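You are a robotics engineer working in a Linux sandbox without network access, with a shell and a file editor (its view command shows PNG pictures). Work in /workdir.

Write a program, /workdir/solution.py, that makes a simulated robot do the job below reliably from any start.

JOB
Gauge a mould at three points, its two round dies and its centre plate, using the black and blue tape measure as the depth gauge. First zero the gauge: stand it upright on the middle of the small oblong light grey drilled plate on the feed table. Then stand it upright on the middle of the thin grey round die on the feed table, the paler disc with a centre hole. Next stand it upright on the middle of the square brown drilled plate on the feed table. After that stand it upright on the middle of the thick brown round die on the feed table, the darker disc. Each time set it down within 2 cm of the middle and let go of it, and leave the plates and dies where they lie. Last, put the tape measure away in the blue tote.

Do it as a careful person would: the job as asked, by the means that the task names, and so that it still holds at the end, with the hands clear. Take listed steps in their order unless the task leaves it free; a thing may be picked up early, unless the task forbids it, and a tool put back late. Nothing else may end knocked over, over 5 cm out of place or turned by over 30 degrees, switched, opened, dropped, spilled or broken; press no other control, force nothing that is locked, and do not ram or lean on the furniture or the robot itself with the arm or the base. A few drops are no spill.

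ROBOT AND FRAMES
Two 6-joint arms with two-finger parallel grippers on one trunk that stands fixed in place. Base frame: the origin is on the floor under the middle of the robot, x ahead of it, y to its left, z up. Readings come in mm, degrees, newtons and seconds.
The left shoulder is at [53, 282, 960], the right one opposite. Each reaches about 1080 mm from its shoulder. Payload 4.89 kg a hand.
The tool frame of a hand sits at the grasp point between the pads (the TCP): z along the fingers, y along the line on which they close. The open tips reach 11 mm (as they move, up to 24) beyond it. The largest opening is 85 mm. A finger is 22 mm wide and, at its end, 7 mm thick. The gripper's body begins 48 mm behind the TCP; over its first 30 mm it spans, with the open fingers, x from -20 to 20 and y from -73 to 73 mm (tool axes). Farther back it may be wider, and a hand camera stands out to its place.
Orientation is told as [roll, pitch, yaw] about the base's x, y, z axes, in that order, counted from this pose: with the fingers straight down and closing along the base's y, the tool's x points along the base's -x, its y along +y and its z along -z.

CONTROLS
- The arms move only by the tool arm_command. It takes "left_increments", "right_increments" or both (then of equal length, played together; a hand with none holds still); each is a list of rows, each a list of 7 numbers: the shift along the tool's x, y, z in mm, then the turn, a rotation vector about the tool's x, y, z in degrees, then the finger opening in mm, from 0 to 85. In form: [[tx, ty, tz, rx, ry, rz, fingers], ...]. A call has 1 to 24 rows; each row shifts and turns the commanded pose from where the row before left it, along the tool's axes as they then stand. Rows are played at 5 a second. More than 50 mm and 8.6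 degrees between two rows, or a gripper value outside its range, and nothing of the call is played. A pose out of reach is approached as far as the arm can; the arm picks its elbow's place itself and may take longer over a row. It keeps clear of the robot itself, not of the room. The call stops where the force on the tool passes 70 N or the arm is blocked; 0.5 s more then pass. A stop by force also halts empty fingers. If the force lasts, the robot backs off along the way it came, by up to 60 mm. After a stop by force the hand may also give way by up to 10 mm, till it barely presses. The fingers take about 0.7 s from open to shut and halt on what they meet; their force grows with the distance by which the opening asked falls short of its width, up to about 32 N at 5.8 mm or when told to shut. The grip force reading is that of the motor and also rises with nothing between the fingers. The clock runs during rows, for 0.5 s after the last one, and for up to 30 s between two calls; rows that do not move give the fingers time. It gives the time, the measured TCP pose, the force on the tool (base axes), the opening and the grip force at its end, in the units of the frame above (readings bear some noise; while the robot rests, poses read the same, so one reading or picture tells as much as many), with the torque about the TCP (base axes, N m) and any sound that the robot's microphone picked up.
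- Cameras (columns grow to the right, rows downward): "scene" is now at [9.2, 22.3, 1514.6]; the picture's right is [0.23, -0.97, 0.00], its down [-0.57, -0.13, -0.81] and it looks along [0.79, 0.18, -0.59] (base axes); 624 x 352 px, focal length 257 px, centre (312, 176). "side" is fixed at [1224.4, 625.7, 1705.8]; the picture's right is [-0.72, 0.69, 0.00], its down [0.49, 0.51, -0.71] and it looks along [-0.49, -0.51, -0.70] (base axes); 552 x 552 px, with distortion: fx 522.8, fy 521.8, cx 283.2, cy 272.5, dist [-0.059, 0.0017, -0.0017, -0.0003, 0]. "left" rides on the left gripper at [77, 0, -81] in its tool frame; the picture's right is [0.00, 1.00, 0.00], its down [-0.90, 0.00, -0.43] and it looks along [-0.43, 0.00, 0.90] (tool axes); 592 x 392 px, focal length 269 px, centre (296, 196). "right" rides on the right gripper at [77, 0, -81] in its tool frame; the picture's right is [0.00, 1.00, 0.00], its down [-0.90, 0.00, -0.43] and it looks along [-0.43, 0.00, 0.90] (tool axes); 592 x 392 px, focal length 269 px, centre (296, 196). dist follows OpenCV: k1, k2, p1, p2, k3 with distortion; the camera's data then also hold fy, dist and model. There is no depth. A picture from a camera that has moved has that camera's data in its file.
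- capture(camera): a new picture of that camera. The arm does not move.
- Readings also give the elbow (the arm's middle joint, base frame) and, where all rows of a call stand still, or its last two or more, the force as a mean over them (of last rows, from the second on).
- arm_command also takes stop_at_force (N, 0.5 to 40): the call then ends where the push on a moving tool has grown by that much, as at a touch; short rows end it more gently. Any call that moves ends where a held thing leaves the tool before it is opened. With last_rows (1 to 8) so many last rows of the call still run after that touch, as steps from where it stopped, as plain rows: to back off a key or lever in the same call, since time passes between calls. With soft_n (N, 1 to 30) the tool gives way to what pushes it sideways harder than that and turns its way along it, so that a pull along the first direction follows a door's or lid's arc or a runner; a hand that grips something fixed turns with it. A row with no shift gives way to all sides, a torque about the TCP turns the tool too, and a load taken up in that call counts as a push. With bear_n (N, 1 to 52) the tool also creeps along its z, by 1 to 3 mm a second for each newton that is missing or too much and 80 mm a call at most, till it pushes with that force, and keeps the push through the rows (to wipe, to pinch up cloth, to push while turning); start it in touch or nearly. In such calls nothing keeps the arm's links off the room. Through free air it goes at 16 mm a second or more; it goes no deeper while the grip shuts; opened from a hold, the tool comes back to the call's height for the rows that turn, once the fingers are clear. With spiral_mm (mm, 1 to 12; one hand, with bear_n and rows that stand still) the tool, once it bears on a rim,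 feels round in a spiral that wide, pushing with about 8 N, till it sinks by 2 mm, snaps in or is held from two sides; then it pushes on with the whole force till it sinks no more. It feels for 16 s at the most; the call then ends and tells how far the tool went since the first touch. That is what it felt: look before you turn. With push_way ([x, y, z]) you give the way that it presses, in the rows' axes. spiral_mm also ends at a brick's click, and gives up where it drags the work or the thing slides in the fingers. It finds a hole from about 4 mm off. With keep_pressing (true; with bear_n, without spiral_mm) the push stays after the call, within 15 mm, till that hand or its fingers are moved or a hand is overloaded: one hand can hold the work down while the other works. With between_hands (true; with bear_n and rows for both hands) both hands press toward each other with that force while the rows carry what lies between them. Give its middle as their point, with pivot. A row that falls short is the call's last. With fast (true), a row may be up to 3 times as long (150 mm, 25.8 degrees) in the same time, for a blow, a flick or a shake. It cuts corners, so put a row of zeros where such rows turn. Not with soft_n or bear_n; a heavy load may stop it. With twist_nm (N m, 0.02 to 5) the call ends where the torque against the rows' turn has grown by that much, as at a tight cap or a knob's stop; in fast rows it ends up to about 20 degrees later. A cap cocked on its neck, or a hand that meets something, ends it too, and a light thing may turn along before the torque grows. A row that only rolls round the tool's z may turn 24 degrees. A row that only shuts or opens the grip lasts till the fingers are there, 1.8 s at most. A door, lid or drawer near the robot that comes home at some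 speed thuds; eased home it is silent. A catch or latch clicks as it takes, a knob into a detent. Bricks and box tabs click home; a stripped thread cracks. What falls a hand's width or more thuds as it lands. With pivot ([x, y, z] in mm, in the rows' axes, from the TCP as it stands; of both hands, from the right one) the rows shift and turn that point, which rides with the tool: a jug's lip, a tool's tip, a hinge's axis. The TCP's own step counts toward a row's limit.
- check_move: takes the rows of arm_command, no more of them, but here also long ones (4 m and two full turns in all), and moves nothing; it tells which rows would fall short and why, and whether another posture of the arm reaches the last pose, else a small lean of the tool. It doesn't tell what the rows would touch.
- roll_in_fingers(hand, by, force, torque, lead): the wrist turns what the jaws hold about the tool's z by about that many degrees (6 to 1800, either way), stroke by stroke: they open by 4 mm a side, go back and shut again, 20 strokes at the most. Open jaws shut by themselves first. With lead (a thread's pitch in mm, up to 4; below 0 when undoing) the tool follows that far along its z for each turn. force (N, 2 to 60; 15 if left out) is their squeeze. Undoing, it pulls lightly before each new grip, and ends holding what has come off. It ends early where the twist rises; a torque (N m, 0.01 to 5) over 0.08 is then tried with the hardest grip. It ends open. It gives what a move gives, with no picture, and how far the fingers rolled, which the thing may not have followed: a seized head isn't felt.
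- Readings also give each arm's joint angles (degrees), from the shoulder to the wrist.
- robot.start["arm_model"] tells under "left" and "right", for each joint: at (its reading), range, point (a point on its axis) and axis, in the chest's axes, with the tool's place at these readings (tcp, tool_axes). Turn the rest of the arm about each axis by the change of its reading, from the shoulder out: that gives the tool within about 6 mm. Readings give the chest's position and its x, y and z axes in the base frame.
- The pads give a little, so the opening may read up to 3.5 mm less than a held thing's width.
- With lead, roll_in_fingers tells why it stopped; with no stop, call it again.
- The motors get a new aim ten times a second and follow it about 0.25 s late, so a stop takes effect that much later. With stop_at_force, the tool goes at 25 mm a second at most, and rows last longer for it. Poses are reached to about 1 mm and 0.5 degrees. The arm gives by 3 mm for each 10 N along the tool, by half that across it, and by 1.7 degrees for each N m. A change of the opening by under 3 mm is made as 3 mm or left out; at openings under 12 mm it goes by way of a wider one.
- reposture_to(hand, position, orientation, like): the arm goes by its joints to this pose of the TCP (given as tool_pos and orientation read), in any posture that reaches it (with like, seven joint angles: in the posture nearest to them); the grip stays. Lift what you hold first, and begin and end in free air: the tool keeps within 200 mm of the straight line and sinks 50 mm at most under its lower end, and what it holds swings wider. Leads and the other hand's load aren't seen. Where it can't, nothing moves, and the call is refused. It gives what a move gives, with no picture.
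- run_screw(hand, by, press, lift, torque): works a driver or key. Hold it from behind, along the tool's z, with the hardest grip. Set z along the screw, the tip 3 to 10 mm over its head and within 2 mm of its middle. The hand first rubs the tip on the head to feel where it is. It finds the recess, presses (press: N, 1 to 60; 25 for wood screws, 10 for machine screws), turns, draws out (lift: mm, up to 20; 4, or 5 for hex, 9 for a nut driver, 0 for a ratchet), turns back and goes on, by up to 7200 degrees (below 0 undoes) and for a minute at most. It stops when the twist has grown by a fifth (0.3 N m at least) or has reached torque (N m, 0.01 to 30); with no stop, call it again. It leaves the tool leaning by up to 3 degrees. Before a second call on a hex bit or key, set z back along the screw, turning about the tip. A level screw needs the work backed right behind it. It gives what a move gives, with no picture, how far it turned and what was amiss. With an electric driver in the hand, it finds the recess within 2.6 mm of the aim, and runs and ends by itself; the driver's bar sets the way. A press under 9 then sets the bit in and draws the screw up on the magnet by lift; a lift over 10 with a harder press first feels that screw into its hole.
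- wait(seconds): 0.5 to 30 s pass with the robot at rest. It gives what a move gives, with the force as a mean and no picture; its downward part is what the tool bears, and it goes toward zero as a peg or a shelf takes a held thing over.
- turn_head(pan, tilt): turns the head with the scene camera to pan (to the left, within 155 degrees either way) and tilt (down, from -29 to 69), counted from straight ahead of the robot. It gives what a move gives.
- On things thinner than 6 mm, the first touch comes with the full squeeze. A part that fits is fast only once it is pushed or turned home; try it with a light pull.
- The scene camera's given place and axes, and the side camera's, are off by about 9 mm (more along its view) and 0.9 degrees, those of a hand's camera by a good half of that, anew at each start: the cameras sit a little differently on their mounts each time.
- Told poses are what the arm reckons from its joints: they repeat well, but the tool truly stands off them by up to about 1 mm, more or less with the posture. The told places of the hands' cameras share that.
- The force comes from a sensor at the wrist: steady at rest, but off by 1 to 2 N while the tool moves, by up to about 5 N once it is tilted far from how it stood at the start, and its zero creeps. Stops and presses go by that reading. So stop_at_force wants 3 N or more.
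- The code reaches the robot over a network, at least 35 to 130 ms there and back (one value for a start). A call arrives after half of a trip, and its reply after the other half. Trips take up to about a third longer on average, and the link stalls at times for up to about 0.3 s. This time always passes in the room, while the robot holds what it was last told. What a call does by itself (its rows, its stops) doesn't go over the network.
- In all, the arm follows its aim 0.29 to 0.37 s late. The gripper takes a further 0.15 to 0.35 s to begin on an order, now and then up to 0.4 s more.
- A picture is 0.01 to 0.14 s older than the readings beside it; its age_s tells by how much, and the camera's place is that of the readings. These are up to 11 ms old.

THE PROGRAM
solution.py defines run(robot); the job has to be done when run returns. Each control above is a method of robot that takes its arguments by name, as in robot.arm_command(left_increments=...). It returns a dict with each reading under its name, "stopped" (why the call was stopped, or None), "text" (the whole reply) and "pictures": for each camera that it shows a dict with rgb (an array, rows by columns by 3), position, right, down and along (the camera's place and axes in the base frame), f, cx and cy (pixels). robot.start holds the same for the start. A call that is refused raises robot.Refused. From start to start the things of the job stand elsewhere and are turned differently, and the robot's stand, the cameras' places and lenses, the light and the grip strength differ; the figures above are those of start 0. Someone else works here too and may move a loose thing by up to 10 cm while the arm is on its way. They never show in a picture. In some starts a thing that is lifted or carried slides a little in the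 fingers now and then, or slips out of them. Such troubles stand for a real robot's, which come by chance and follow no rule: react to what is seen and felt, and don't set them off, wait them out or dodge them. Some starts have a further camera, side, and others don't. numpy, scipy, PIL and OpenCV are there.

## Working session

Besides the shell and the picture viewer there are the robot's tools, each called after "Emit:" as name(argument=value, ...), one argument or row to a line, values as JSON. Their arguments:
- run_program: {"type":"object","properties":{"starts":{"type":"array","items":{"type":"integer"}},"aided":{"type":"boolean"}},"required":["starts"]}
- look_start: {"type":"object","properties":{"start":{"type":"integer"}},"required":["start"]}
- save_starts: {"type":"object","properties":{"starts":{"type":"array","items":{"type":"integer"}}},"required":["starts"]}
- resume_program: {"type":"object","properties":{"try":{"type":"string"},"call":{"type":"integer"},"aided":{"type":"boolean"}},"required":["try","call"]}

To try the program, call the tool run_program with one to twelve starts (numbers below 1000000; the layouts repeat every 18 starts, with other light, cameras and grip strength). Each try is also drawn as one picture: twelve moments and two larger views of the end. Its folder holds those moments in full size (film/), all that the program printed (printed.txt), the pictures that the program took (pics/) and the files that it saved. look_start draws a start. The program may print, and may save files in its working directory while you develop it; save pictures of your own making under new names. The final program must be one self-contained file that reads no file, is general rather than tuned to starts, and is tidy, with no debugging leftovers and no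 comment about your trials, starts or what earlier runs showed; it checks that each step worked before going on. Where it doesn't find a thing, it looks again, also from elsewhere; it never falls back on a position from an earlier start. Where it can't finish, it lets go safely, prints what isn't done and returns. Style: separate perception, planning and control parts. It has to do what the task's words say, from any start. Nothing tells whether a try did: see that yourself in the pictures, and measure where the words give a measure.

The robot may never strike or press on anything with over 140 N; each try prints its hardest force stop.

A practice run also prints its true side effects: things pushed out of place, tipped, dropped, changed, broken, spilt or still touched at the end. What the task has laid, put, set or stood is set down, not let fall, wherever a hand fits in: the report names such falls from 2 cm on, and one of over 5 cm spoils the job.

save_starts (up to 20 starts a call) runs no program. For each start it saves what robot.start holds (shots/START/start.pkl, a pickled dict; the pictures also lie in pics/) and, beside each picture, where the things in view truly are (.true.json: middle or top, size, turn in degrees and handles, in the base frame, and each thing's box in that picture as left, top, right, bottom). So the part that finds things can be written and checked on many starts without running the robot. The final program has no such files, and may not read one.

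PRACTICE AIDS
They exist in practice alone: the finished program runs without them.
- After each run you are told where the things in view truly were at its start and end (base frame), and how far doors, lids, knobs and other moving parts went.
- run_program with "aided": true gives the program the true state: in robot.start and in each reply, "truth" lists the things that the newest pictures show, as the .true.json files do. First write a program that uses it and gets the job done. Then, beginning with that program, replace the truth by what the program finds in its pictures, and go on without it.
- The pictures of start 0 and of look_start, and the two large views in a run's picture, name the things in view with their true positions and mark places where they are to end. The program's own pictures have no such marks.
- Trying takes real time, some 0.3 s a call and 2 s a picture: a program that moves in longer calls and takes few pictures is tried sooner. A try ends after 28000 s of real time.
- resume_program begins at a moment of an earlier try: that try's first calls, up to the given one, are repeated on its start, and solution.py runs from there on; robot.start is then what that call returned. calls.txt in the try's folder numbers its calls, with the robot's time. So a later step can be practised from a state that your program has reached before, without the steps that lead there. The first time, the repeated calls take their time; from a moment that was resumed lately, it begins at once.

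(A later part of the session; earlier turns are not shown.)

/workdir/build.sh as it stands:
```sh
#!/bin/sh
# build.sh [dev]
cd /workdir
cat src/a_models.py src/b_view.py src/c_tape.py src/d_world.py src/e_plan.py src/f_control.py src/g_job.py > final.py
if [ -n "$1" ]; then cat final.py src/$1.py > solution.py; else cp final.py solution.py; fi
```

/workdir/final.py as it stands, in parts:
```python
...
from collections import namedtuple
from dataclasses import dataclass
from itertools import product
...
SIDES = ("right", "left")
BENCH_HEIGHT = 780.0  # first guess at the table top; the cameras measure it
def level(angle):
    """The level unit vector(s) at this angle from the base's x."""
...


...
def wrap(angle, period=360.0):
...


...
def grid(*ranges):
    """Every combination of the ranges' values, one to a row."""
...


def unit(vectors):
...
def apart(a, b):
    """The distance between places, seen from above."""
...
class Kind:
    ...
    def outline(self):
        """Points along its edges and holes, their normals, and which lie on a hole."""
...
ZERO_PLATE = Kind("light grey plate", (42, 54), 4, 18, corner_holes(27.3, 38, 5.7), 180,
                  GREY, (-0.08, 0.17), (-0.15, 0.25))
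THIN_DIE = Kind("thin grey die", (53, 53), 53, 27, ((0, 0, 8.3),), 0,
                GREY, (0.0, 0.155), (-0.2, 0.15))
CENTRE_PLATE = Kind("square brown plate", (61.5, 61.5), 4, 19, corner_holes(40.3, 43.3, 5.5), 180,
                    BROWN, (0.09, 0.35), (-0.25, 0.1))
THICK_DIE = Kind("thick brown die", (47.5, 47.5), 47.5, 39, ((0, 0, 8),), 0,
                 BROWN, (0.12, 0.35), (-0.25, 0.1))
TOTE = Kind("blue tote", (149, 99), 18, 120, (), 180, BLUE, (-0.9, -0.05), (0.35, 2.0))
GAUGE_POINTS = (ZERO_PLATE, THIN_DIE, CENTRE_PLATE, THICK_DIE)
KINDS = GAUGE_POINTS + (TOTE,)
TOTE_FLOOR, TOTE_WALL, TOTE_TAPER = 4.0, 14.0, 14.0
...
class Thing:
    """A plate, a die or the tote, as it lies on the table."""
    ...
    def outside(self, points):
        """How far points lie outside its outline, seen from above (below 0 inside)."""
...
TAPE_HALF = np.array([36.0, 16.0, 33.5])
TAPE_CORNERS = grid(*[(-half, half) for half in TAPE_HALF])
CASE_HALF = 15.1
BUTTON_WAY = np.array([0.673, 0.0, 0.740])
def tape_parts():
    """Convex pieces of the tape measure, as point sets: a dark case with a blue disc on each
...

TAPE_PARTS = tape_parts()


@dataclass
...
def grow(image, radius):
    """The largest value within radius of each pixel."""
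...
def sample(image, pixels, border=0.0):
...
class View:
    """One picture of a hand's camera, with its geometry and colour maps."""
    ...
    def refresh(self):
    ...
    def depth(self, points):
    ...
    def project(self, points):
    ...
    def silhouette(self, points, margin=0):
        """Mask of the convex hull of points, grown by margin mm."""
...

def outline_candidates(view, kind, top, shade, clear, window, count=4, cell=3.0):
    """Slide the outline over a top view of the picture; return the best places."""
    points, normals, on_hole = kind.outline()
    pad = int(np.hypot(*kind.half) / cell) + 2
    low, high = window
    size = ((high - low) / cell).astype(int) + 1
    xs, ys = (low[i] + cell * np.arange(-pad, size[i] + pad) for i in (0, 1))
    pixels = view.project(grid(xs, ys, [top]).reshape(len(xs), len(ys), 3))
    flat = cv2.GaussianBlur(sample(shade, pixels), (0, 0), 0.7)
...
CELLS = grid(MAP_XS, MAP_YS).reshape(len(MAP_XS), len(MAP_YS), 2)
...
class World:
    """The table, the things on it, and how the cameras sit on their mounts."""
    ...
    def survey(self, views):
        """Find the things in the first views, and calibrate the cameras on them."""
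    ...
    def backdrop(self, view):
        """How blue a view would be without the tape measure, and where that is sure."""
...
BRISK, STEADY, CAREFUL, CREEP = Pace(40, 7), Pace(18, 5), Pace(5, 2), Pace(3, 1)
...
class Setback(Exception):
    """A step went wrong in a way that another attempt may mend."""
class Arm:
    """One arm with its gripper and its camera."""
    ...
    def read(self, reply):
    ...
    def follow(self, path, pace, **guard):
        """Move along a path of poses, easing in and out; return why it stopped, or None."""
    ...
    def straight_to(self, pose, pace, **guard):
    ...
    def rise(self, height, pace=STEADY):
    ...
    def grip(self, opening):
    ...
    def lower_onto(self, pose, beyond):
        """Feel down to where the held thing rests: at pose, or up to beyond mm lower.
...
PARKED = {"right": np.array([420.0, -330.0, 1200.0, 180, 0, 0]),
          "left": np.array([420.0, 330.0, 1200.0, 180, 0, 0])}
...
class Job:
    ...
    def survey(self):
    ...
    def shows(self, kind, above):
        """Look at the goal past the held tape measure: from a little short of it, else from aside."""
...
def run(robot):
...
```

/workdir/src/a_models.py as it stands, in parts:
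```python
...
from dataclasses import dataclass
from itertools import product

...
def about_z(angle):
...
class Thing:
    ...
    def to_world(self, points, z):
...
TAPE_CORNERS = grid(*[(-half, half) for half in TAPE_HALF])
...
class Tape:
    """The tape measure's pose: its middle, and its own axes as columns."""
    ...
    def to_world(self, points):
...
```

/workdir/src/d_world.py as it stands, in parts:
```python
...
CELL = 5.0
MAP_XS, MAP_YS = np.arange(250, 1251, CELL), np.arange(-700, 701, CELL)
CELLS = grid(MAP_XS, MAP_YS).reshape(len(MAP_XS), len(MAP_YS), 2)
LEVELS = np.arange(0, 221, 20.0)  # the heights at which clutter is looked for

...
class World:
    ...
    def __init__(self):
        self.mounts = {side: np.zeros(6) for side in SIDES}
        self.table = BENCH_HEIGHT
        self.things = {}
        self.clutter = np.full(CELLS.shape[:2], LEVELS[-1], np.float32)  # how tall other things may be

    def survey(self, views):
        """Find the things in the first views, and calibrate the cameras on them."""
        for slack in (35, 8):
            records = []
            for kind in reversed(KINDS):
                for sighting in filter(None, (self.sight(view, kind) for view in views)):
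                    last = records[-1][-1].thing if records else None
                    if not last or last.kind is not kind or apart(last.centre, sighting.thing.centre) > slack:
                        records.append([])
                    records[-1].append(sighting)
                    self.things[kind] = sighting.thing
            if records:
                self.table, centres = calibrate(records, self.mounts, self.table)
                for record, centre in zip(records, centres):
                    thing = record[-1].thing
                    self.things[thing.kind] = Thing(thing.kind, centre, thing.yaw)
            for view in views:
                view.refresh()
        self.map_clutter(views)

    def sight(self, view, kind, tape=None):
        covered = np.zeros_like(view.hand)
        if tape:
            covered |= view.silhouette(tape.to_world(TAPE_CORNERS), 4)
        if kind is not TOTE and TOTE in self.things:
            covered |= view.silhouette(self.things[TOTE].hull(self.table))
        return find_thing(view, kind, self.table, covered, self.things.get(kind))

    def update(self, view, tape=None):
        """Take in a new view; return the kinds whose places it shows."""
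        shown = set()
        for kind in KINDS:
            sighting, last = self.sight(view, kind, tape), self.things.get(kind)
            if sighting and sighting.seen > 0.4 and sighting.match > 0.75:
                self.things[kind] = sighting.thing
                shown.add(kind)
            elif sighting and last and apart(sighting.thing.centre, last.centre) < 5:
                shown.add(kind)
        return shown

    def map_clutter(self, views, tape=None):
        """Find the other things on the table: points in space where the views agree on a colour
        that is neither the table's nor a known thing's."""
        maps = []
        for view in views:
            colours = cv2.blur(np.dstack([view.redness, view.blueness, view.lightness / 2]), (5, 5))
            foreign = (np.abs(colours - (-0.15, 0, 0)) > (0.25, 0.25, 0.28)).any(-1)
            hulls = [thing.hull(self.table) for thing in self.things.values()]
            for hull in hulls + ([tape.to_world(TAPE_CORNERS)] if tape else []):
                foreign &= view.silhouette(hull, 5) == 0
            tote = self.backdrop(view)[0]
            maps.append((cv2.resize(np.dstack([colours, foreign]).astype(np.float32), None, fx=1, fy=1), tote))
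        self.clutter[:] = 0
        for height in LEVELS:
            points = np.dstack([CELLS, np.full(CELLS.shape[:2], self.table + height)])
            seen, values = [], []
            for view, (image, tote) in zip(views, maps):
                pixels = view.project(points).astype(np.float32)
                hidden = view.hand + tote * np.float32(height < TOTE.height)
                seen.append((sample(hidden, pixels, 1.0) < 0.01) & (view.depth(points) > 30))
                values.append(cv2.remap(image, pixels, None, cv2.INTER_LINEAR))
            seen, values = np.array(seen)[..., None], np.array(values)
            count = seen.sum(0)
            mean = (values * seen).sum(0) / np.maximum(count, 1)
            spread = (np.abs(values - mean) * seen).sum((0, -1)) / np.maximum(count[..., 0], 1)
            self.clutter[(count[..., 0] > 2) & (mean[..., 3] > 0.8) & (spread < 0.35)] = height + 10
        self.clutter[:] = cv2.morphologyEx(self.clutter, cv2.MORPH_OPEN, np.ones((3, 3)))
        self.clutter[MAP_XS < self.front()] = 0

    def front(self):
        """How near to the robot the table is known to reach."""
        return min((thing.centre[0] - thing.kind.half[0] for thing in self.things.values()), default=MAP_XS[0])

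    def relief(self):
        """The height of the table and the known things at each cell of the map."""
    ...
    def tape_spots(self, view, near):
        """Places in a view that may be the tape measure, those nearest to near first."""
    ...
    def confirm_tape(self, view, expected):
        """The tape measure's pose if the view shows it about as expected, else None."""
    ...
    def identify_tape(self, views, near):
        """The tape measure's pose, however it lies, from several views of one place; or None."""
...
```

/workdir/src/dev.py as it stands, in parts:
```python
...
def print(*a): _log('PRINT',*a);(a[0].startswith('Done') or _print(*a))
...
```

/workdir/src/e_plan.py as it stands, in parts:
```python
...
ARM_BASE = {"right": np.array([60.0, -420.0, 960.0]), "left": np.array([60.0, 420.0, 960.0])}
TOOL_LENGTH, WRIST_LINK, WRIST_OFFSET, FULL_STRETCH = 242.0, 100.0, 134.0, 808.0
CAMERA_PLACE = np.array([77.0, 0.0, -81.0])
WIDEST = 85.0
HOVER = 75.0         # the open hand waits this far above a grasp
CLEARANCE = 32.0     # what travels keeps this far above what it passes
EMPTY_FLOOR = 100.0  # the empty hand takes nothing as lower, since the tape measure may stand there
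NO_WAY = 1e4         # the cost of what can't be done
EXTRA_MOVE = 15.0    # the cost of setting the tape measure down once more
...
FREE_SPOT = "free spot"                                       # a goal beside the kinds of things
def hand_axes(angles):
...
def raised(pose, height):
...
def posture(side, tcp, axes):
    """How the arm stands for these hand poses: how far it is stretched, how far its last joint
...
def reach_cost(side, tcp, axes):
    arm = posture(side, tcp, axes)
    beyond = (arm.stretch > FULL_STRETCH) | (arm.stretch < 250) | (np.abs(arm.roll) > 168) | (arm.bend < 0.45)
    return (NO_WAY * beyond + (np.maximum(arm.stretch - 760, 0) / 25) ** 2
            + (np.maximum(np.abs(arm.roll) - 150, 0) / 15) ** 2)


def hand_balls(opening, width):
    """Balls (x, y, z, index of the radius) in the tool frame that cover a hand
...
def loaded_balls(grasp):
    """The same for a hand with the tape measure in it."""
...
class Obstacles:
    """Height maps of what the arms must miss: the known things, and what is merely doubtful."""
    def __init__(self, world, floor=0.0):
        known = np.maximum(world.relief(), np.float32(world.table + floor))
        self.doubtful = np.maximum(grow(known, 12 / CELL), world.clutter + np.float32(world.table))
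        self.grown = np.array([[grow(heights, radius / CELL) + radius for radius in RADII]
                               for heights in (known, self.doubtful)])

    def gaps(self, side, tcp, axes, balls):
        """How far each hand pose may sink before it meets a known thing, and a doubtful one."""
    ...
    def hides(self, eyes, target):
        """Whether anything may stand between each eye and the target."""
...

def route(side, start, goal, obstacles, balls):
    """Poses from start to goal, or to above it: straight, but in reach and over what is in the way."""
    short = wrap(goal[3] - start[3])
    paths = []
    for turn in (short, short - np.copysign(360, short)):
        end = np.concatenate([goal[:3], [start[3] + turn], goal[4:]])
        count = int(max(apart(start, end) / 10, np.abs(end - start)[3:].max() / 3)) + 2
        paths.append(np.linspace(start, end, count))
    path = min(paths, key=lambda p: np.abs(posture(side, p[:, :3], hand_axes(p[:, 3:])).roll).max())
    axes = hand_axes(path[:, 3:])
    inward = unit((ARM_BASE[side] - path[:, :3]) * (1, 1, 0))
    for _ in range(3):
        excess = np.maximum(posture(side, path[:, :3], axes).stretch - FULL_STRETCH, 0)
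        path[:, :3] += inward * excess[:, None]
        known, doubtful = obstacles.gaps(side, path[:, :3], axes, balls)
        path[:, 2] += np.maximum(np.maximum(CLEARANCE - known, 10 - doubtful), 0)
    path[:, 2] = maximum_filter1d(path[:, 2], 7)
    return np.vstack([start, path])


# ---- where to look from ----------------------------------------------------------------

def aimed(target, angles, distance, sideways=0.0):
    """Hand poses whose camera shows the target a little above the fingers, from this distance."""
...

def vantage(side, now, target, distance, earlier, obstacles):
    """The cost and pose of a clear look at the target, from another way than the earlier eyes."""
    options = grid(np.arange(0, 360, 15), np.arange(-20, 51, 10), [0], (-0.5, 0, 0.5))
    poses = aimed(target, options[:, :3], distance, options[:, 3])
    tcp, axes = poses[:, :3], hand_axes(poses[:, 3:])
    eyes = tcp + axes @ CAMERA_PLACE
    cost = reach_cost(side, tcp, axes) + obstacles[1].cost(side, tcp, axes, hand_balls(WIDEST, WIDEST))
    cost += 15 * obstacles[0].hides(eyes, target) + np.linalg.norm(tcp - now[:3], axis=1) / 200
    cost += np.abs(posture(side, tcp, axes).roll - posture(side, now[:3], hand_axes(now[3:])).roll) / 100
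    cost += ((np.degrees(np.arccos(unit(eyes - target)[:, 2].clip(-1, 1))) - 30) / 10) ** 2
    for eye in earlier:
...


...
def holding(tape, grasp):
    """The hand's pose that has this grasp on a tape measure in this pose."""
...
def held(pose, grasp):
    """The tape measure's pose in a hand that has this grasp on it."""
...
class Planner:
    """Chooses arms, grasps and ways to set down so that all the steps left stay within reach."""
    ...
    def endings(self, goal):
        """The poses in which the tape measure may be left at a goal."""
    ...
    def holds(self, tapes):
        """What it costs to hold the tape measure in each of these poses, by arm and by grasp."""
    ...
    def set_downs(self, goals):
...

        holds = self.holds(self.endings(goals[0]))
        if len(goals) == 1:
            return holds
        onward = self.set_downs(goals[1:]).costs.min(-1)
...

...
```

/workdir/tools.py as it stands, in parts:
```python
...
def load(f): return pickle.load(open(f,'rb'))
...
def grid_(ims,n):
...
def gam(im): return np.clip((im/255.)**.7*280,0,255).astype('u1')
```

View /workdir/viz/b.png

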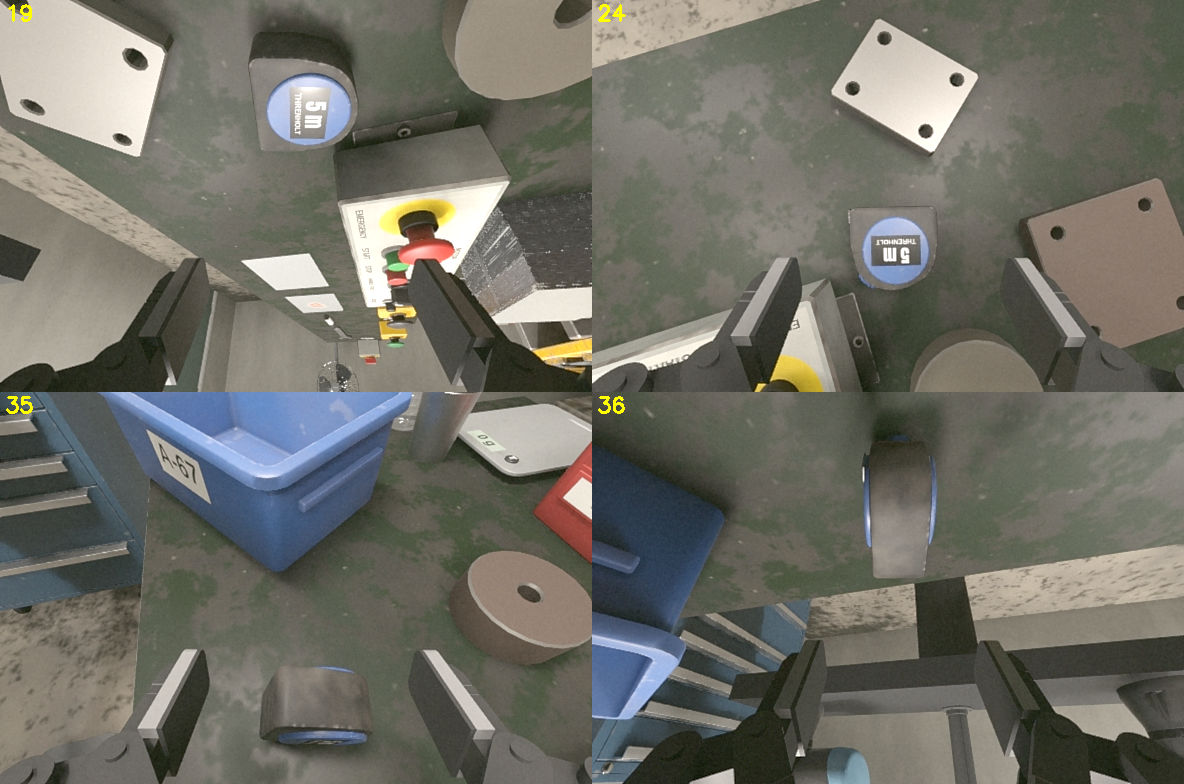

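```bash
cd /workdir && cat > rp.py <<'E'
from final import *
from tools import load,grid_,gam
import time,sys
NAMES={ZERO_PLATE:('drilled plate',18),THIN_DIE:('round die',27),CENTRE_PLATE:('drilled plate',19),THICK_DIE:('round die',39),TOTE:('dispatch tote',120)}
def views_of(run,w):
    R=load(run+'/rec.pkl');last=R[0];out=[];T={}
    for r in R[1:]:
        if r.get('pictures'):
            side,p=list(r['pictures'].items())[0];p=dict(p,rgb=cv2.imdecode(p['rgb'],1))
            A=Rotation.from_euler('xyz',last[side+'_orientation'],degrees=True).as_matrix()@np.diag([-1.,1,-1])
            v=View(p,side,w.mounts[side],np.array(last[side+'_tool_pos']),A,last[side+'_width']);v.rgb=p['rgb']
            for t in r.get('truth') or []:
                if 'size' in t:T[t['name'],int(t['size'][2])]=t
            v.truth=dict(T);v.width=last[side+'_width'];out.append(v)
        else: last=r
    return out
def world_of(run,n=6):
    w=World();vs=views_of(run,w);w.survey(vs[:n])
    for v in vs:v.refresh()
    return w,vs
E
cat > t4.py <<'E'
from rp import *
import pickle,os
def cached(run):
    f='viz/'+run.split('/')[-1]+'.pkl'
    if not os.path.exists(f):
        w,vs=world_of(run);pickle.dump((w,vs[:20]),open(f,'wb'))
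    w,vs=load(f);w.things={k:Thing(k,t.centre,t.yaw) for k in KINDS for kk,t in w.things.items() if kk==k};return w,vs
def sweep(w,views):
    imgs=[]
    for v in views:
        col=np.dstack([v.redness*1.5,v.blueness,v.lightness*.5]).astype('f4')
        imgs.append((cv2.GaussianBlur(col,(0,0),1.2),w.backdrop(v)[0]))
    H=np.arange(0,161,10.);costs=[]
    for h in H:
        pts=np.dstack([CELLS,np.full(CELLS.shape[:2],w.table+h)])
        vals=[];seen=[]
        for v,(im,tote) in zip(views,imgs):
            px=v.project(pts).astype('f4')
            seen.append((sample(v.hand+tote*np.float32(h<120),px,1.)<.01)&(v.depth(pts)>30));vals.append(cv2.remap(im,px,None,cv2.INTER_LINEAR))
        tot=np.full(CELLS.shape[:2],.2*1.,'f4');n=np.ones(CELLS.shape[:2],'f4')
        for i in range(len(views)):
            for j in range(i):
                b=seen[i]&seen[j];tot+=b*np.minimum(np.abs(vals[i]-vals[j]).sum(-1),.4);n+=b
        costs.append(tot/n)
    C=np.array([cv2.GaussianBlur(c,(0,0),1.5) for c in costs])
    return C,H
ims=[]
for run,idx in(('runs/007_start4',range(9)),('runs/007_start4',[0,1,2,3,4,5,15,16,17]),('runs/007_start7',range(9)),('runs/007_start1',range(9))):
    w,vs=cached(run);t=time.time();C,H=sweep(w,[vs[i] for i in idx]);print(time.time()-t)
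    h=H[(C+H[:,None,None]*.0002).argmin(0)];conf=C[0]-C.min(0)
    pts=np.dstack([CELLS,np.full(CELLS.shape[:2],w.table)])
    o=np.median([cv2.remap(vs[i].rgb,vs[i].project(pts).astype('f4'),None,cv2.INTER_LINEAR) for i in (1,4,5)],0).astype('u1')
    f=lambda x:cv2.resize(x[::-1,::-1][20:160],None,fx=1.5,fy=1.5,interpolation=0)
    ims+=[f(gam(o[:,:,::-1])),f(cv2.applyColorMap((h*1.5).astype('u1'),cv2.COLORMAP_JET)),f(cv2.applyColorMap((h*1.5*(conf>.05)*(C.min(0)<.2)).astype('u1'),cv2.COLORMAP_JET))]
cv2.imwrite('viz/a.png',grid_(ims,3))
E
python t4.py
```

```text
1.186882495880127
1.1948764324188232
1.205150842666626
1.1418547630310059
```

View /workdir/viz/a.png

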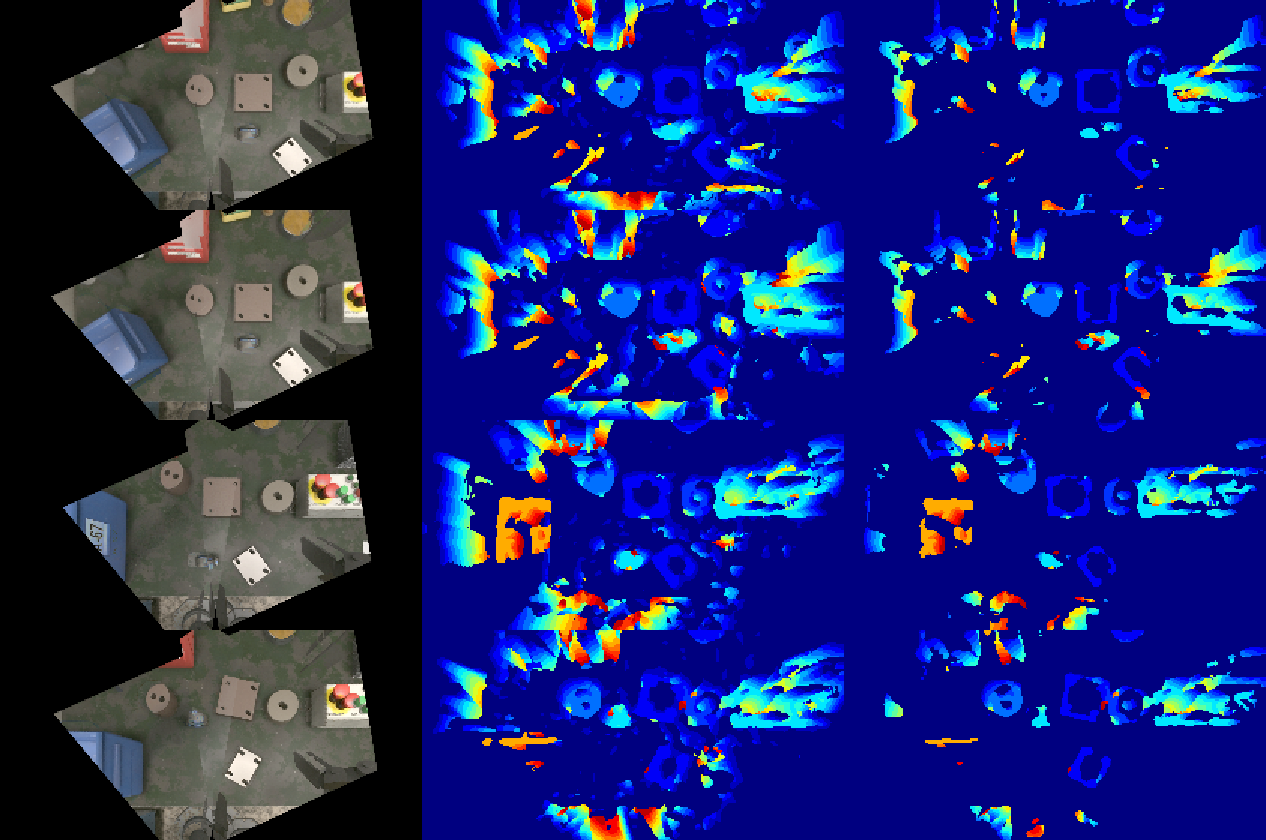

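```bash
cd /workdir && python - <<'E'
s=open('src/d_world.py').read()
i=s.index('    def map_clutter(');j=s.index('    def front(')
s=s[:i]+'''    def map_clutter(self, views, tape=None):
        """Find how tall the other things on the table are: at each cell, the height at which
        the views agree best, if they show neither the table nor a known thing there."""
        hulls = [thing.hull(self.table) for thing in self.things.values()]
        hulls += [tape.to_world(TAPE_CORNERS)] if tape else []
        images = []
        for view in views:
            colours = cv2.GaussianBlur(np.dstack([1.5 * view.redness, view.blueness, view.lightness / 2]), (0, 0), 1.2)
            foreign = (np.abs(colours - (-0.22, 0, 0)) > (0.38, 0.25, 0.25)).any(-1)
            for hull in hulls:
                foreign &= view.silhouette(hull, 5) == 0
            images.append(np.dstack([colours, foreign]).astype(np.float32))
        totes = [self.backdrop(view)[0] for view in views]
        discord = []
        for height in LEVELS:
            points = np.dstack([CELLS, np.full(CELLS.shape[:2], self.table + height)])
            looks = []
            for view, image, tote in zip(views, images, totes):
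                pixels = view.project(points).astype(np.float32)
                hidden = sample(view.hand + tote * np.float32(height < TOTE.height), pixels, 1.0)
                looks.append(((hidden < 0.01) & (view.depth(points) > 30), cv2.remap(image, pixels, None, 1)))
            pairs = [(a & b, np.abs(one - other)[..., :3].sum(-1)) for (a, one), (b, other) in combinations(looks, 2)]
            mean = ((0.25 + sum(both * np.minimum(gap, 0.4) for both, gap in pairs))
                    / (1 + sum(both for both, _ in pairs)))
            foreign = sum(seen * (values[..., 3] - 0.55) for seen, values in looks) > 0.5
            discord.append(cv2.GaussianBlur(mean, (0, 0), 1.5) + (~foreign if height else -0.04) + height / 5000)
        self.clutter = cv2.morphologyEx(LEVELS[np.argmin(discord, 0)].astype(np.float32), cv2.MORPH_OPEN, np.ones((3, 3)))
        self.clutter[MAP_XS < self.front()] = 0

'''+s[j:]
s=s.replace("LEVELS = np.arange(0, 221, 20.0)","LEVELS = np.arange(0, 151, 10.0)")
open('src/d_world.py','w').write(s)
E
sed -i 's/^from itertools import product/from itertools import combinations, product/' src/a_models.py; ./build.sh dev
cat > t5.py <<'E'
exec(open('t4.py').read().split('def sweep')[0])
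ims=[]
for run,idx in (('runs/007_start4',range(9)),('runs/007_start4',[0,1,2,3,4,5,15,16,17]),('runs/007_start7',range(9)),('runs/007_start1',range(9)),('runs/007_start2',range(9)),('runs/006_start0',range(9))):
    w,vs=cached(run);t=vs[idx[-1]].truth['tape measure',67]
    w.map_clutter([vs[i] for i in idx],Tape(np.array(t['centre']),about_z(t['yaw'])))
    f=lambda x:cv2.resize(x[::-1,::-1][0:160],None,fx=1.5,fy=1.5,interpolation=0)
    im=cv2.applyColorMap((w.clutter*1.6).astype('u1'),cv2.COLORMAP_JET);im[(w.relief()>w.table+5)&(w.clutter==0)]=(120,120,120)
    ims.append(f(im))
cv2.imwrite('viz/a.png',grid_(ims,3))
E
python t5.py
```

```text
(no output)
```

View /workdir/viz/a.png

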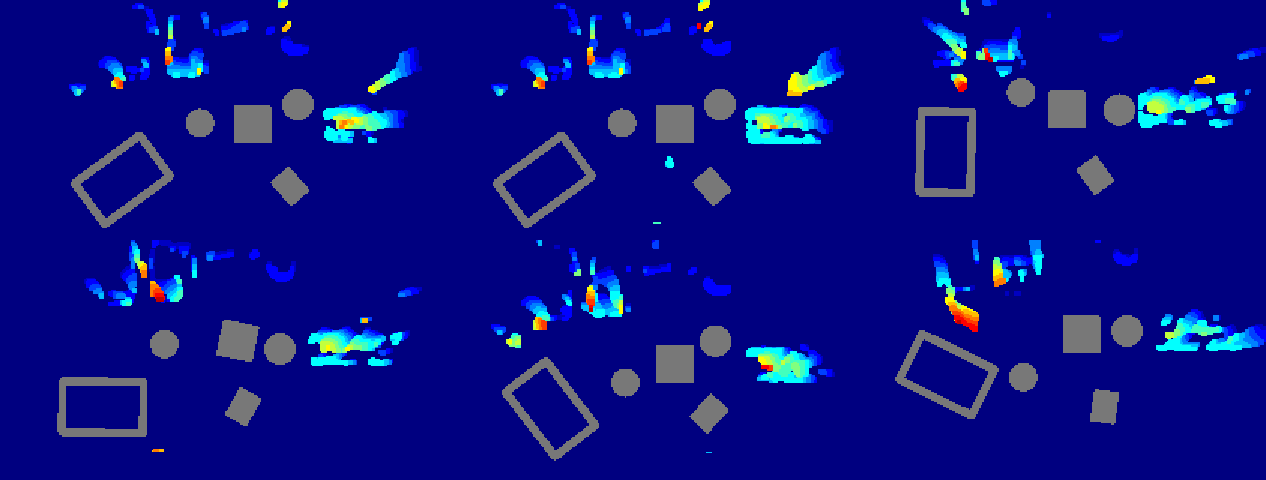

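```bash
cd /workdir && cat > t6.py <<'E'
exec(open('t4.py').read().split('def sweep')[0])
ims=[]
for run in('runs/007_start2','runs/007_start4','runs/007_start1'):
    w,vs=cached(run)
    for i,v in enumerate(vs[:6]):
        s=w.sight(v,TOTE);t=v.truth.get(NAMES[TOTE])
        if s:
            print(run,i,(s.thing.centre-t['centre'][:2]).round(1),round(wrap(s.thing.yaw-t['yaw'],180),1),round(s.match,2),round(s.seen,2))
            im=gam(v.rgb[:,:,::-1]).copy()
            for p in v.project(Thing(TOTE,np.array(t['centre'][:2]),t['yaw']).to_world(TOTE.outline()[0],w.table+120)):cv2.circle(im,tuple(p.round().astype(int)),1,(0,255,0),-1)
            for p in s.pixels:cv2.circle(im,tuple(p.round().astype(int)),1,(0,0,255),-1)
            ims.append(im)
cv2.imwrite('viz/a.png',grid_(ims[:4],2))
E
python t6.py
```

```text
runs/007_start2 0 [ 3.1 -0.2] 0.6 1.0 0.66
runs/007_start2 1 [ 2.  -1.6] 0.5 1.0 0.88
runs/007_start2 2 [ 2.4 -1.1] 0.3 1.0 0.66
runs/007_start2 5 [  2.6 -11. ] 0.5 0.91 0.25
runs/007_start4 0 [ 2.7 -0.4] -0.2 1.0 0.55
runs/007_start4 1 [ 1.6 -1.3] 0.2 1.0 0.65
runs/007_start4 2 [ 1.8 -1.1] -0.1 1.0 0.56
runs/007_start4 5 [-1.9 -7.3] 4.2 0.93 0.34
runs/007_start1 0 [ 0.5 -2.3] 0.5 1.0 0.59
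runs/007_start1 1 [ 0.3 -5.1] 0.2 1.0 0.57
runs/007_start1 2 [ 0.  -2.9] 0.2 1.0 0.51
```

View /workdir/viz/a.png

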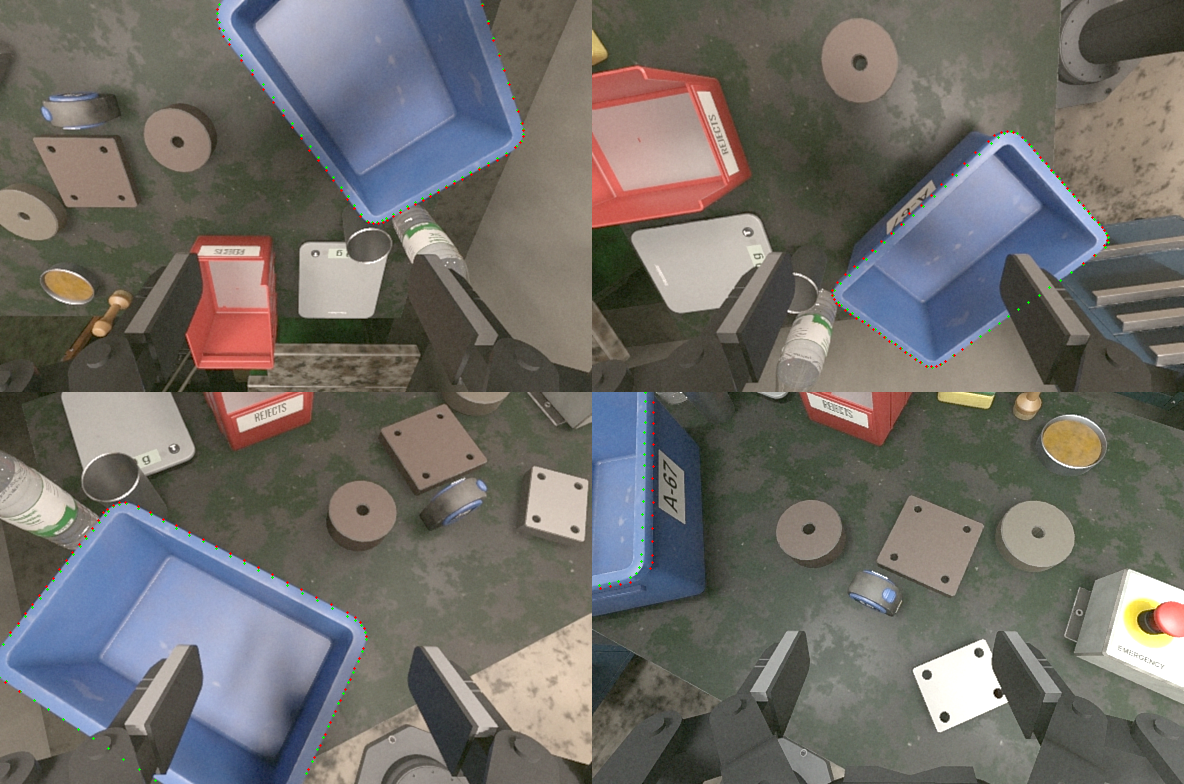

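```bash
cd /workdir && python - <<'E'
s=open('src/a_models.py').read()
s=s.replace('''TAPE_PARTS = tape_parts()
''','''TAPE_PARTS = tape_parts()
TAPE_HULL = np.vstack(list(TAPE_PARTS.values()))
''').replace('''TAPE_CORNERS = grid(*[(-half, half) for half in TAPE_HALF])
''','')
open('src/a_models.py','w').write(s)

s=open('src/d_world.py').read()
s=s.replace('''                for sighting in filter(None, (self.sight(view, kind) for view in views)):
                    last =''','''                for sighting in filter(is_sure, (self.sight(view, kind) for view in views)):
                    last =''')
s=s.replace("if sighting and sighting.seen > 0.4 and sighting.match > 0.75:","if is_sure(sighting):")
s=s.replace("view.silhouette(tape.to_world(TAPE_CORNERS), 4)","view.silhouette(tape.to_world(TAPE_HULL), 2)")
s=s.replace("def map_clutter(self, views, tape=None):","def map_clutter(self, views):")
s=s.replace('''        hulls = [thing.hull(self.table) for thing in self.things.values()]
        hulls += [tape.to_world(TAPE_CORNERS)] if tape else []
''','').replace('''            for hull in hulls:
                foreign &= view.silhouette(hull, 5) == 0
''','''            foreign &= grow(view.blue, 12) < 0.5
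            for thing in self.things.values():
                foreign &= view.silhouette(thing.hull(self.table), 5) == 0
''')
s=s.replace("np.full(CELLS.shape[:2], LEVELS[-1], np.float32)  # how tall other things may be","np.zeros(CELLS.shape[:2], np.float32)  # how tall the other things are")
open('src/d_world.py','w').write(s)

s=open('src/b_view.py').read()
s=s.replace('''def outline_candidates(''','''def is_sure(sighting):
    """Whether enough of the outline shows and fits to measure the thing's place by it."""
    return sighting is not None and sighting.seen > 0.42 and sighting.match > 0.75


def outline_candidates(''',1)
open('src/b_view.py','w').write(s)

s=open('src/e_plan.py').read()
s=s.replace('''WIDEST = 85.0
''','''PARKED = {"right": np.array([420.0, -480.0, 1250.0, 180, 0, 0]),
          "left": np.array([420.0, 480.0, 1250.0, 180, 0, 0])}
WIDEST = 85.0
''').replace('''NO_WAY = 1e4 ''','''OVER_ALL = 240.0     # nothing that stands on the table is taller
NO_WAY = 1e4 ''')
s=s.replace('''    return (NO_WAY * beyond +''','''    beyond |= apart(arm.wrists, PARKED[SIDES[side == "right"]]).min(-1) < 170
    return (NO_WAY * beyond +''')
s=s.replace('''np.maximum(grow(known, 12 / CELL), world.clutter + np.float32(world.table))''','''grow(np.maximum(known, world.clutter + np.float32(world.table)), 12 / CELL)''')
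i=s.index('def route(');j=s.index('# ---- where to look from')
s=s[:i]+'''def route(side, start, goal, obstacles, balls, cruise=0.0):
    """Poses from start to goal, or to above it: straight, but in reach and over what is in the way.

    The way keeps to the height of its higher end, though not above the cruise height for that.
    """
    def made_good(path):
        axes = hand_axes(path[:, 3:])
        inward = unit((ARM_BASE[side] - path[:, :3]) * (1, 1, 0))
        for _ in range(3):
            excess = np.maximum(posture(side, path[:, :3], axes).stretch - FULL_STRETCH, 0)
            path[:, :3] += inward * excess[:, None]
            known = obstacles.gaps(side, path[:, :3], axes, balls)[0]
            doubtful = obstacles.gaps(side, path[:, :3], axes, balls[balls[:, 3] == 0])[1]
            path[:, 2] += np.maximum(np.maximum(CLEARANCE - known, 15 - doubtful), 0)
        path[:, 2] = maximum_filter1d(path[:, 2], 7)
        return path

    short = wrap(goal[3] - start[3])
    paths = []
    for turn in (short, short - np.copysign(360, short)):
        end = np.concatenate([goal[:3], [start[3] + turn], goal[4:]])
        count = int(max(apart(start, end) / 10, np.abs(end - start)[3:].max() / 3)) + 2
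        paths.append(np.linspace(start, end, count))
    path = min(paths, key=lambda p: np.abs(posture(side, p[:, :3], hand_axes(p[:, 3:])).roll).max())
    end = made_good(path[-1:].copy())
    path[:, 2] = np.maximum(path[:, 2], min(max(start[2], goal[2]), cruise))
    return np.vstack([start, made_good(path), end])


'''+s[j:]
s=s.replace('''def vantage(side, now, target, distance, earlier, obstacles):
    """The cost and pose of a clear look at the target, from another way than the earlier eyes."""
    options = grid(np.arange(0, 360, 15), np.arange(-20, 51, 10), [0], (-0.5, 0, 0.5))
    poses = aimed(target, options[:, :3], distance, options[:, 3])
''','''def vantage(side, now, target, earlier, world):
    """The cost and pose of a clear look at the target, from another way than the earlier eyes."""
    options = grid(np.arange(0, 360, 15), np.arange(-20, 51, 10), [0], (340, 380, 420), (-0.5, 0, 0.5))
    poses = aimed(target, options[:, :3], options[:, 3:4], options[:, 4])
''').replace('''    cost = reach_cost(side, tcp, axes) + obstacles[1].cost(side, tcp, axes, hand_balls(WIDEST, WIDEST))
    cost += 15 * obstacles[0].hides(eyes, target) +''','''    cost = reach_cost(side, tcp, axes) + NO_WAY * (tcp[:, 2] < world.table + OVER_ALL + 20) + options[:, 3] / 40
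    cost += 15 * Obstacles(world).hides(eyes, target) +''')
s=s.replace('''        holds = self.holds(self.endings(goals[0]))
''','''        holds = self.holds(self.endings(goals[0]))
        holds.costs[...] += [2 * EXTRA_MOVE * (abs(tape.axes[2, 0]) > 0.5) for tape in holds.tapes]  # rocks on its end
''')
open('src/e_plan.py','w').write(s)
E
cat > src/g_job.py <<'E'


# ======================================================================================
# The job
# ======================================================================================

# Looks over the table: the place aimed at, the hand's heading and lean, and the distance.
SURVEY = {"left": (((830, 200), 180, -5, 450), ((760, 170), 260, 5, 420), ((760, 130), 335, 40, 400)),
          "right": (((850, -150), 180, -5, 450), ((800, -170), 100, 0, 420), ((800, -100), 25, 40, 400))}
SEARCH_PLACES = grid((600, 900), (0, -300, 300))
ON_THE_MIDDLE = 10.0  # of the 20 mm allowed; the rest is left for the cameras' error
ATTEMPTS = 14         # at one step of the job


class GiveUp(Exception):
    """The job can't be finished."""


class Job:
    """Looks, plans, moves and checks, step by step."""

    def __init__(self, robot):
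        self.arms = {side: Arm(robot, side) for side in SIDES}
        self.arm = self.arms["right"]  # the arm at work; the other one is parked
        self.world = World()
        self.overviews = []   # the first pictures of the whole table
        self.unsure = set()   # kinds whose places have to be seen again
        self.tape = None      # the tape measure's pose, while it is known and not in a hand
        self.last_seen = np.append(SEARCH_PLACES.mean(0), BENCH_HEIGHT)
        self.set_at = None    # the goal at which it was set down, until it is taken again
        self.grasp = None     # the grasp, while the hand holds it
        self.taken_at = None  # the hand's pose when it took hold
        self.failures = []    # hand poses at which a grasp has failed

    # ---- moving and looking ----

    def travel(self, pose):
        """Take the hand to a pose, over everything on the way, with or without the tape measure."""
        arm, world = self.arm, self.world
        if self.grasp:
            path = route(arm.side, arm.pose, pose, Obstacles(world), loaded_balls(self.grasp))
        else:
            path = route(arm.side, arm.pose, pose, Obstacles(world, EMPTY_FLOOR), hand_balls(WIDEST, WIDEST),
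                         cruise=world.table + OVER_ALL + 20)
        pace = STEADY if self.grasp else BRISK
        if path[1, 2] > path[0, 2] + 15:
            self.check(arm.follow(path[:2], pace))
            path = path[1:]
        self.check(arm.follow(path, pace))

    def check(self, stop):
        """Raise a setback if the tape measure has left the hand, or the last move was stopped."""
        if self.grasp and not self.arm.holds(self.grasp):
            self.last_seen, self.grasp = held(self.arm.pose, self.grasp).centre, None
            raise Setback("the tape measure slipped out of the fingers")
        if stop:
            raise Setback(f"the arm stopped ({stop})")

    def use(self, side):
        if side != self.arm.side:
            self.travel(PARKED[self.arm.side])
            self.arm = self.arms[side]

    def look(self):
        """Take a picture from where the hand is; return it and the kinds that it shows."""
        view = self.arm.view(self.world.mounts[self.arm.side])
        shown = self.world.update(view, held(self.arm.pose, self.grasp) if self.grasp else self.tape)
        self.unsure -= shown
        return view, shown

    def look_at(self, place, earlier):
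        """Look at a place with the empty hand that is best for it, from a new direction."""
        options = []
        for side, arm in self.arms.items():
            cost, pose = vantage(side, arm.pose, place, [view.position for view in earlier], self.world)
            options.append((cost + 8 * (arm is not self.arm), side, pose))
        cost, side, pose = min(options, key=lambda option: option[0])
        if cost < NO_WAY:
            self.use(side)
            self.travel(pose)
        return self.look()[0]

    def survey(self):
        for side, looks in SURVEY.items():
            self.use(side)
            for place, heading, lean, distance in looks:
                self.travel(aimed(np.append(place, BENCH_HEIGHT), (heading, lean, 0), distance))
                self.overviews.append(self.arm.view(self.world.mounts[side]))
        self.world.survey(self.overviews)
        self.unsure = set(KINDS) - set(self.world.things)
        self.find_unsure()
        self.find_tape(self.overviews[::-1])

    def search(self, first, views=()):
        """Yield the views at hand, then new ones: two of the first place, then all over the table."""
        yield from views
        earlier = []
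        for place in [first[:2]] * 2 + sorted(SEARCH_PLACES, key=lambda place: apart(place, first)):
            earlier = [self.look_at(np.append(place, self.world.table + 40), earlier)]
            yield earlier[0]

    def find_unsure(self):
        """Look until every plate, die or tote whose place is in doubt has shown."""
        for kind in KINDS:
            if kind in self.unsure:
                last = self.world.things.get(kind)
                views = self.search(last.centre if last else SEARCH_PLACES.mean(0))
                if all(kind in self.unsure for _ in views):
                    raise GiveUp(f"the {kind.name} can't be found")

    def find_tape(self, views=()):
        """Look for spots like the tape measure, and closely at each of them, until it is found."""
        self.tape, ruled_out = None, []
        for view in self.search(self.last_seen, views):
            for spot in self.world.tape_spots(view, self.last_seen)[:2]:
                if sum(apart(spot, other) < 60 for other in ruled_out) > 1:
                    continue
                closer = []
                for _ in range(3):
                    closer.append(self.look_at(spot, closer))
                self.tape = self.world.identify_tape(closer, spot)
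                if self.tape:
                    self.last_seen = self.tape.centre
                    self.world.map_clutter(self.overviews + closer)
                    return
                ruled_out.append(spot)
        raise GiveUp("the tape measure can't be found")

    # ---- handling the tape measure ----

    def take(self, move):
        """Take hold of the tape measure, after a last look at it from just above."""
        self.use(move.side)
        arm, grasp = self.arm, move.grasp
        arm.opening = grasp.opening
        self.travel(raised(holding(self.tape, grasp), HOVER))
        tape = self.world.confirm_tape(self.look()[0], self.tape)
        self.tape = self.set_at = None
        if not tape:
            self.failures.append(arm.pose)
            raise Setback("the tape measure isn't where it was")
        pose = holding(tape, grasp)
        self.check(arm.straight_to(raised(pose, HOVER - 10), STEADY))
        if not arm.straight_to(pose, CAREFUL, stop_at_force=6):
            arm.grip(0)
        if not arm.holds(grasp):
            self.failures.append(pose)
            raise Setback("the fingers didn't get hold of the tape measure")
        self.grasp, self.taken_at = grasp, arm.pose

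    def carry(self, move):
        """Bring the tape measure over its goal as that lies now; return the pose to set it in."""
        goal = move.goals[0]
        for _ in range(4):
            ending = Planner(self.world).ending(move, self.arm.pose)
            if not ending:
                break
            pose = holding(ending, self.grasp)
            above = raised(pose, CLEARANCE + (TOTE.height - TOTE_FLOOR) * (goal is TOTE))
            if goal is FREE_SPOT:
                self.travel(above)
                return pose
            planned = self.world.things[goal]
            self.look_ahead(goal, above)
            if not self.has_moved(planned) and apart(self.arm.tcp, above) > 5:
                self.travel(above)
                self.look()
            if not self.has_moved(planned):
                pose[:2] += self.world.things[goal].centre - planned.centre
                return pose
        raise Setback("there is no way to set the tape measure down there")

    def look_ahead(self, goal, above):
        """See the goal past the held tape measure: from a little short of it, else from aside."""
        self.unsure.add(goal)
        for back, aside in ((0 if goal is TOTE else 60, 0), (150, 0), (80, 90), (80, -90)):
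            pose = above.copy()
            pose[:3] += aside * level(above[3] + 90) - back * level(above[3])
            self.travel(pose)
            if goal in self.look()[1]:
                return
        raise Setback(f"the {goal.name} isn't to be seen")

    def has_moved(self, before):
        now = self.world.things[before.kind]
        turned = before.kind is TOTE and abs(wrap(now.yaw - before.yaw, 180)) > 5
        return turned or apart(now.centre, before.centre) > 12

    def set_down(self, pose):
        """Lower the tape measure till it rests, let go and take the hand up, clear of it."""
        arm, grasp = self.arm, self.grasp
        if arm.tcp[2] > pose[2] + CLEARANCE + 10 or apart(arm.tcp, pose) > 1.5:
            self.check(arm.straight_to(raised(pose, CLEARANCE), STEADY))
        rests = arm.lower_onto(pose, held(pose, grasp).bottom - self.world.table + 10)
        self.check(None if rests else "nothing bore the tape measure")
        expected = held(np.concatenate([arm.tcp[:2], pose[2:]]), grasp)
        arm.grip(grasp.opening)
        self.grasp, self.last_seen = None, expected.centre
        self.check(arm.rise(HOVER))
        return expected

    def transfer(self, move):
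        """One move of the tape measure, and a look at how it has come to stand."""
        goal = move.goals[0]
        self.take(move)
        expected = self.set_down(self.carry(move))
        self.set_at = goal
        if goal is not FREE_SPOT:
            self.unsure.add(goal)
            self.tape = expected
            self.tape = self.world.confirm_tape(self.look()[0], expected)

    def recover(self):
        """After a setback: put back what is still held, and get the hand open and clear."""
        arm = self.arm
        if self.grasp:
            with suppress(Setback):
                self.travel(raised(self.taken_at, CLEARANCE))
                self.set_down(self.taken_at)
        if self.grasp:
            self.last_seen, self.grasp = arm.tcp, None
            arm.lower_onto(raised(arm.pose, self.world.table - arm.tcp[2]), 0)
        if arm.opening == 0 and arm.width > 10:
            arm.grip(min(arm.width + 20, WIDEST))
        if arm.rise(np.clip(self.world.table + 160 - arm.tcp[2], 20, 150)):
            inward = np.append(unit((ARM_BASE[arm.side] - arm.tcp) * (1, 1, 0)), np.zeros(3))
            arm.straight_to(arm.pose + 40 * inward, CAREFUL, stop_at_force=10)
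        arm.grip(WIDEST)

    # ---- the steps ----

    def is_at(self, kind):
        """Whether the tape measure now stands or lies as this step asks."""
        thing, tape = self.world.things[kind], self.tape
        if kind is TOTE:
            return thing.outside(tape.centre) < -TOTE_WALL and tape.centre[2] < self.world.table + 70
        return (tape.tilt < 8 and apart(tape.centre, thing.centre) < ON_THE_MIDDLE
                and abs(tape.bottom - self.world.table - kind.height) < 8)

    def bring_to(self, goals):
        """Set the tape measure down at the first of the goals, and see that it is there."""
        goal = goals[0]
        for _ in range(ATTEMPTS):
            try:
                if not self.tape:
                    self.find_tape()
                self.find_unsure()
                if self.set_at is goal and self.is_at(goal):
                    return
                move = Planner(self.world).move(self.tape, goals, self.arm.side, self.failures)
                if not move:
                    raise GiveUp("no hand can take the tape measure where it lies")
                self.transfer(move)
            except Setback as setback:
                print(f"On the way to the {goal.name}: {setback}.")
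                self.recover()
        raise GiveUp(f"the tape measure couldn't be set down at the {goal.name}")


def run(robot):
    job, goals = Job(robot), list(KINDS)
    try:
        job.survey()
        while goals:
            job.bring_to(goals)
            print(f"Done: {goals.pop(0).name}.")
    except (GiveUp, Setback, robot.Refused) as reason:
        print(f"Stopping: {reason}. Not done: {', '.join(goal.name for goal in goals)}.")
        job.recover()
    with suppress(Setback):
        job.travel(PARKED[job.arm.side])
E
sed -i 's/^from dataclasses import dataclass/from contextlib import suppress\nfrom dataclasses import dataclass/' src/a_models.py; ./build.sh dev
cat > t7.py <<'E'
from rp import *
import final
for run in sys.argv[1:]:
    w,vs=world_of(run)
    for i,v in enumerate(vs):
        t=v.truth.get(('tape measure',67))
        if not t or t.get('tilt',0)>5: continue
        tp=Tape(np.array(t['centre'])+[0,0,w.table-780],about_z(t['yaw']))
        for k in GAUGE_POINTS:
            if apart(tp.centre,w.things[k].centre)<75 and v.position[2]<1100:
                s=w.sight(v,k,tp)
                if not is_sure(s): print(run,i+1,k.name,'held' if v.width<40 else '',int(apart(tp.centre,w.things[k].centre)),s and (round(s.match,2),round(s.seen,2),(s.thing.centre-v.truth[NAMES[k]]['centre'][:2]).round(1)))
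E
python t7.py runs/007_start{1,2,7}
```

```text
runs/007_start1 12 light grey plate held 0 (np.float64(0.96), np.float64(0.3), array([ 0.3, -0.8]))
runs/007_start1 16 thin grey die held 1 (np.float64(1.0), np.float64(0.36), array([-0.3,  1. ]))
runs/007_start1 18 thin grey die  1 (np.float64(0.83), np.float64(0.36), array([ 0.7, -0.6]))
runs/007_start1 20 square brown plate held 0 None
runs/007_start1 21 square brown plate  0 (np.float64(1.0), np.float64(0.35), array([-0.4, -0.5]))
runs/007_start1 24 thick brown die held 1 None
runs/007_start1 25 thick brown die  2 None
runs/007_start2 12 light grey plate held 0 (np.float64(1.0), np.float64(0.34), array([-0.1, -0.3]))
runs/007_start2 16 thin grey die held 1 None
runs/007_start2 24 thick brown die held 0 None
runs/007_start2 25 thick brown die  0 (np.float64(0.91), np.float64(0.4), array([ 0.4, -1.4]))
runs/007_start7 12 light grey plate held 2 (np.float64(0.97), np.float64(0.35), array([-0.7, -0.8]))
runs/007_start7 16 thin grey die held 1 None
runs/007_start7 24 thick brown die held 0 None
runs/007_start7 25 thick brown die  2 None
runs/007_start7 26 thick brown die  2 (np.float64(0.83), np.float64(0.29), array([-0.5,  1. ]))
```

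```bash
cd /workdir && cat > t8.py <<'E'
from rp import *
ims=[]
for run,idx in(('runs/007_start1',[25,26]),('runs/007_start7',[25,26]),('runs/007_start2',[25])):
    w,vs=world_of(run)
    for i in idx:
        v=vs[i-1];t=v.truth['tape measure',67];tp=Tape(np.array(t['centre'])+[0,0,w.table-780],about_z(t['yaw']))
        k=THICK_DIE;th=w.things[k];top=w.table+k.height
        xs=np.arange(-75,75,.6);P=grid(xs+th.centre[0],xs+th.centre[1],[top]).reshape(len(xs),len(xs),3);px=v.project(P).astype('f4')
        clear=((v.hand==0)&(v.silhouette(tp.to_world(TAPE_HULL),2)==0)).astype('f4')
        a=gam(cv2.remap(v.rgb,px,None,1)[:,:,::-1])
        sh=sample(v.logs@np.array(k.tint,'f4'),px);b=np.clip((sh-np.median(sh))*200+100,0,255)*(.5+.5*sample(clear,px))
        c=np.clip(sample(v.redness,px)*500+100,0,255)
        ims.append(np.vstack([a,np.dstack([b]*3).astype('u1'),np.dstack([c]*3).astype('u1')]))
cv2.imwrite('viz/a.png',np.hstack(ims))
E
python t8.py
```

```text
(no output)
```

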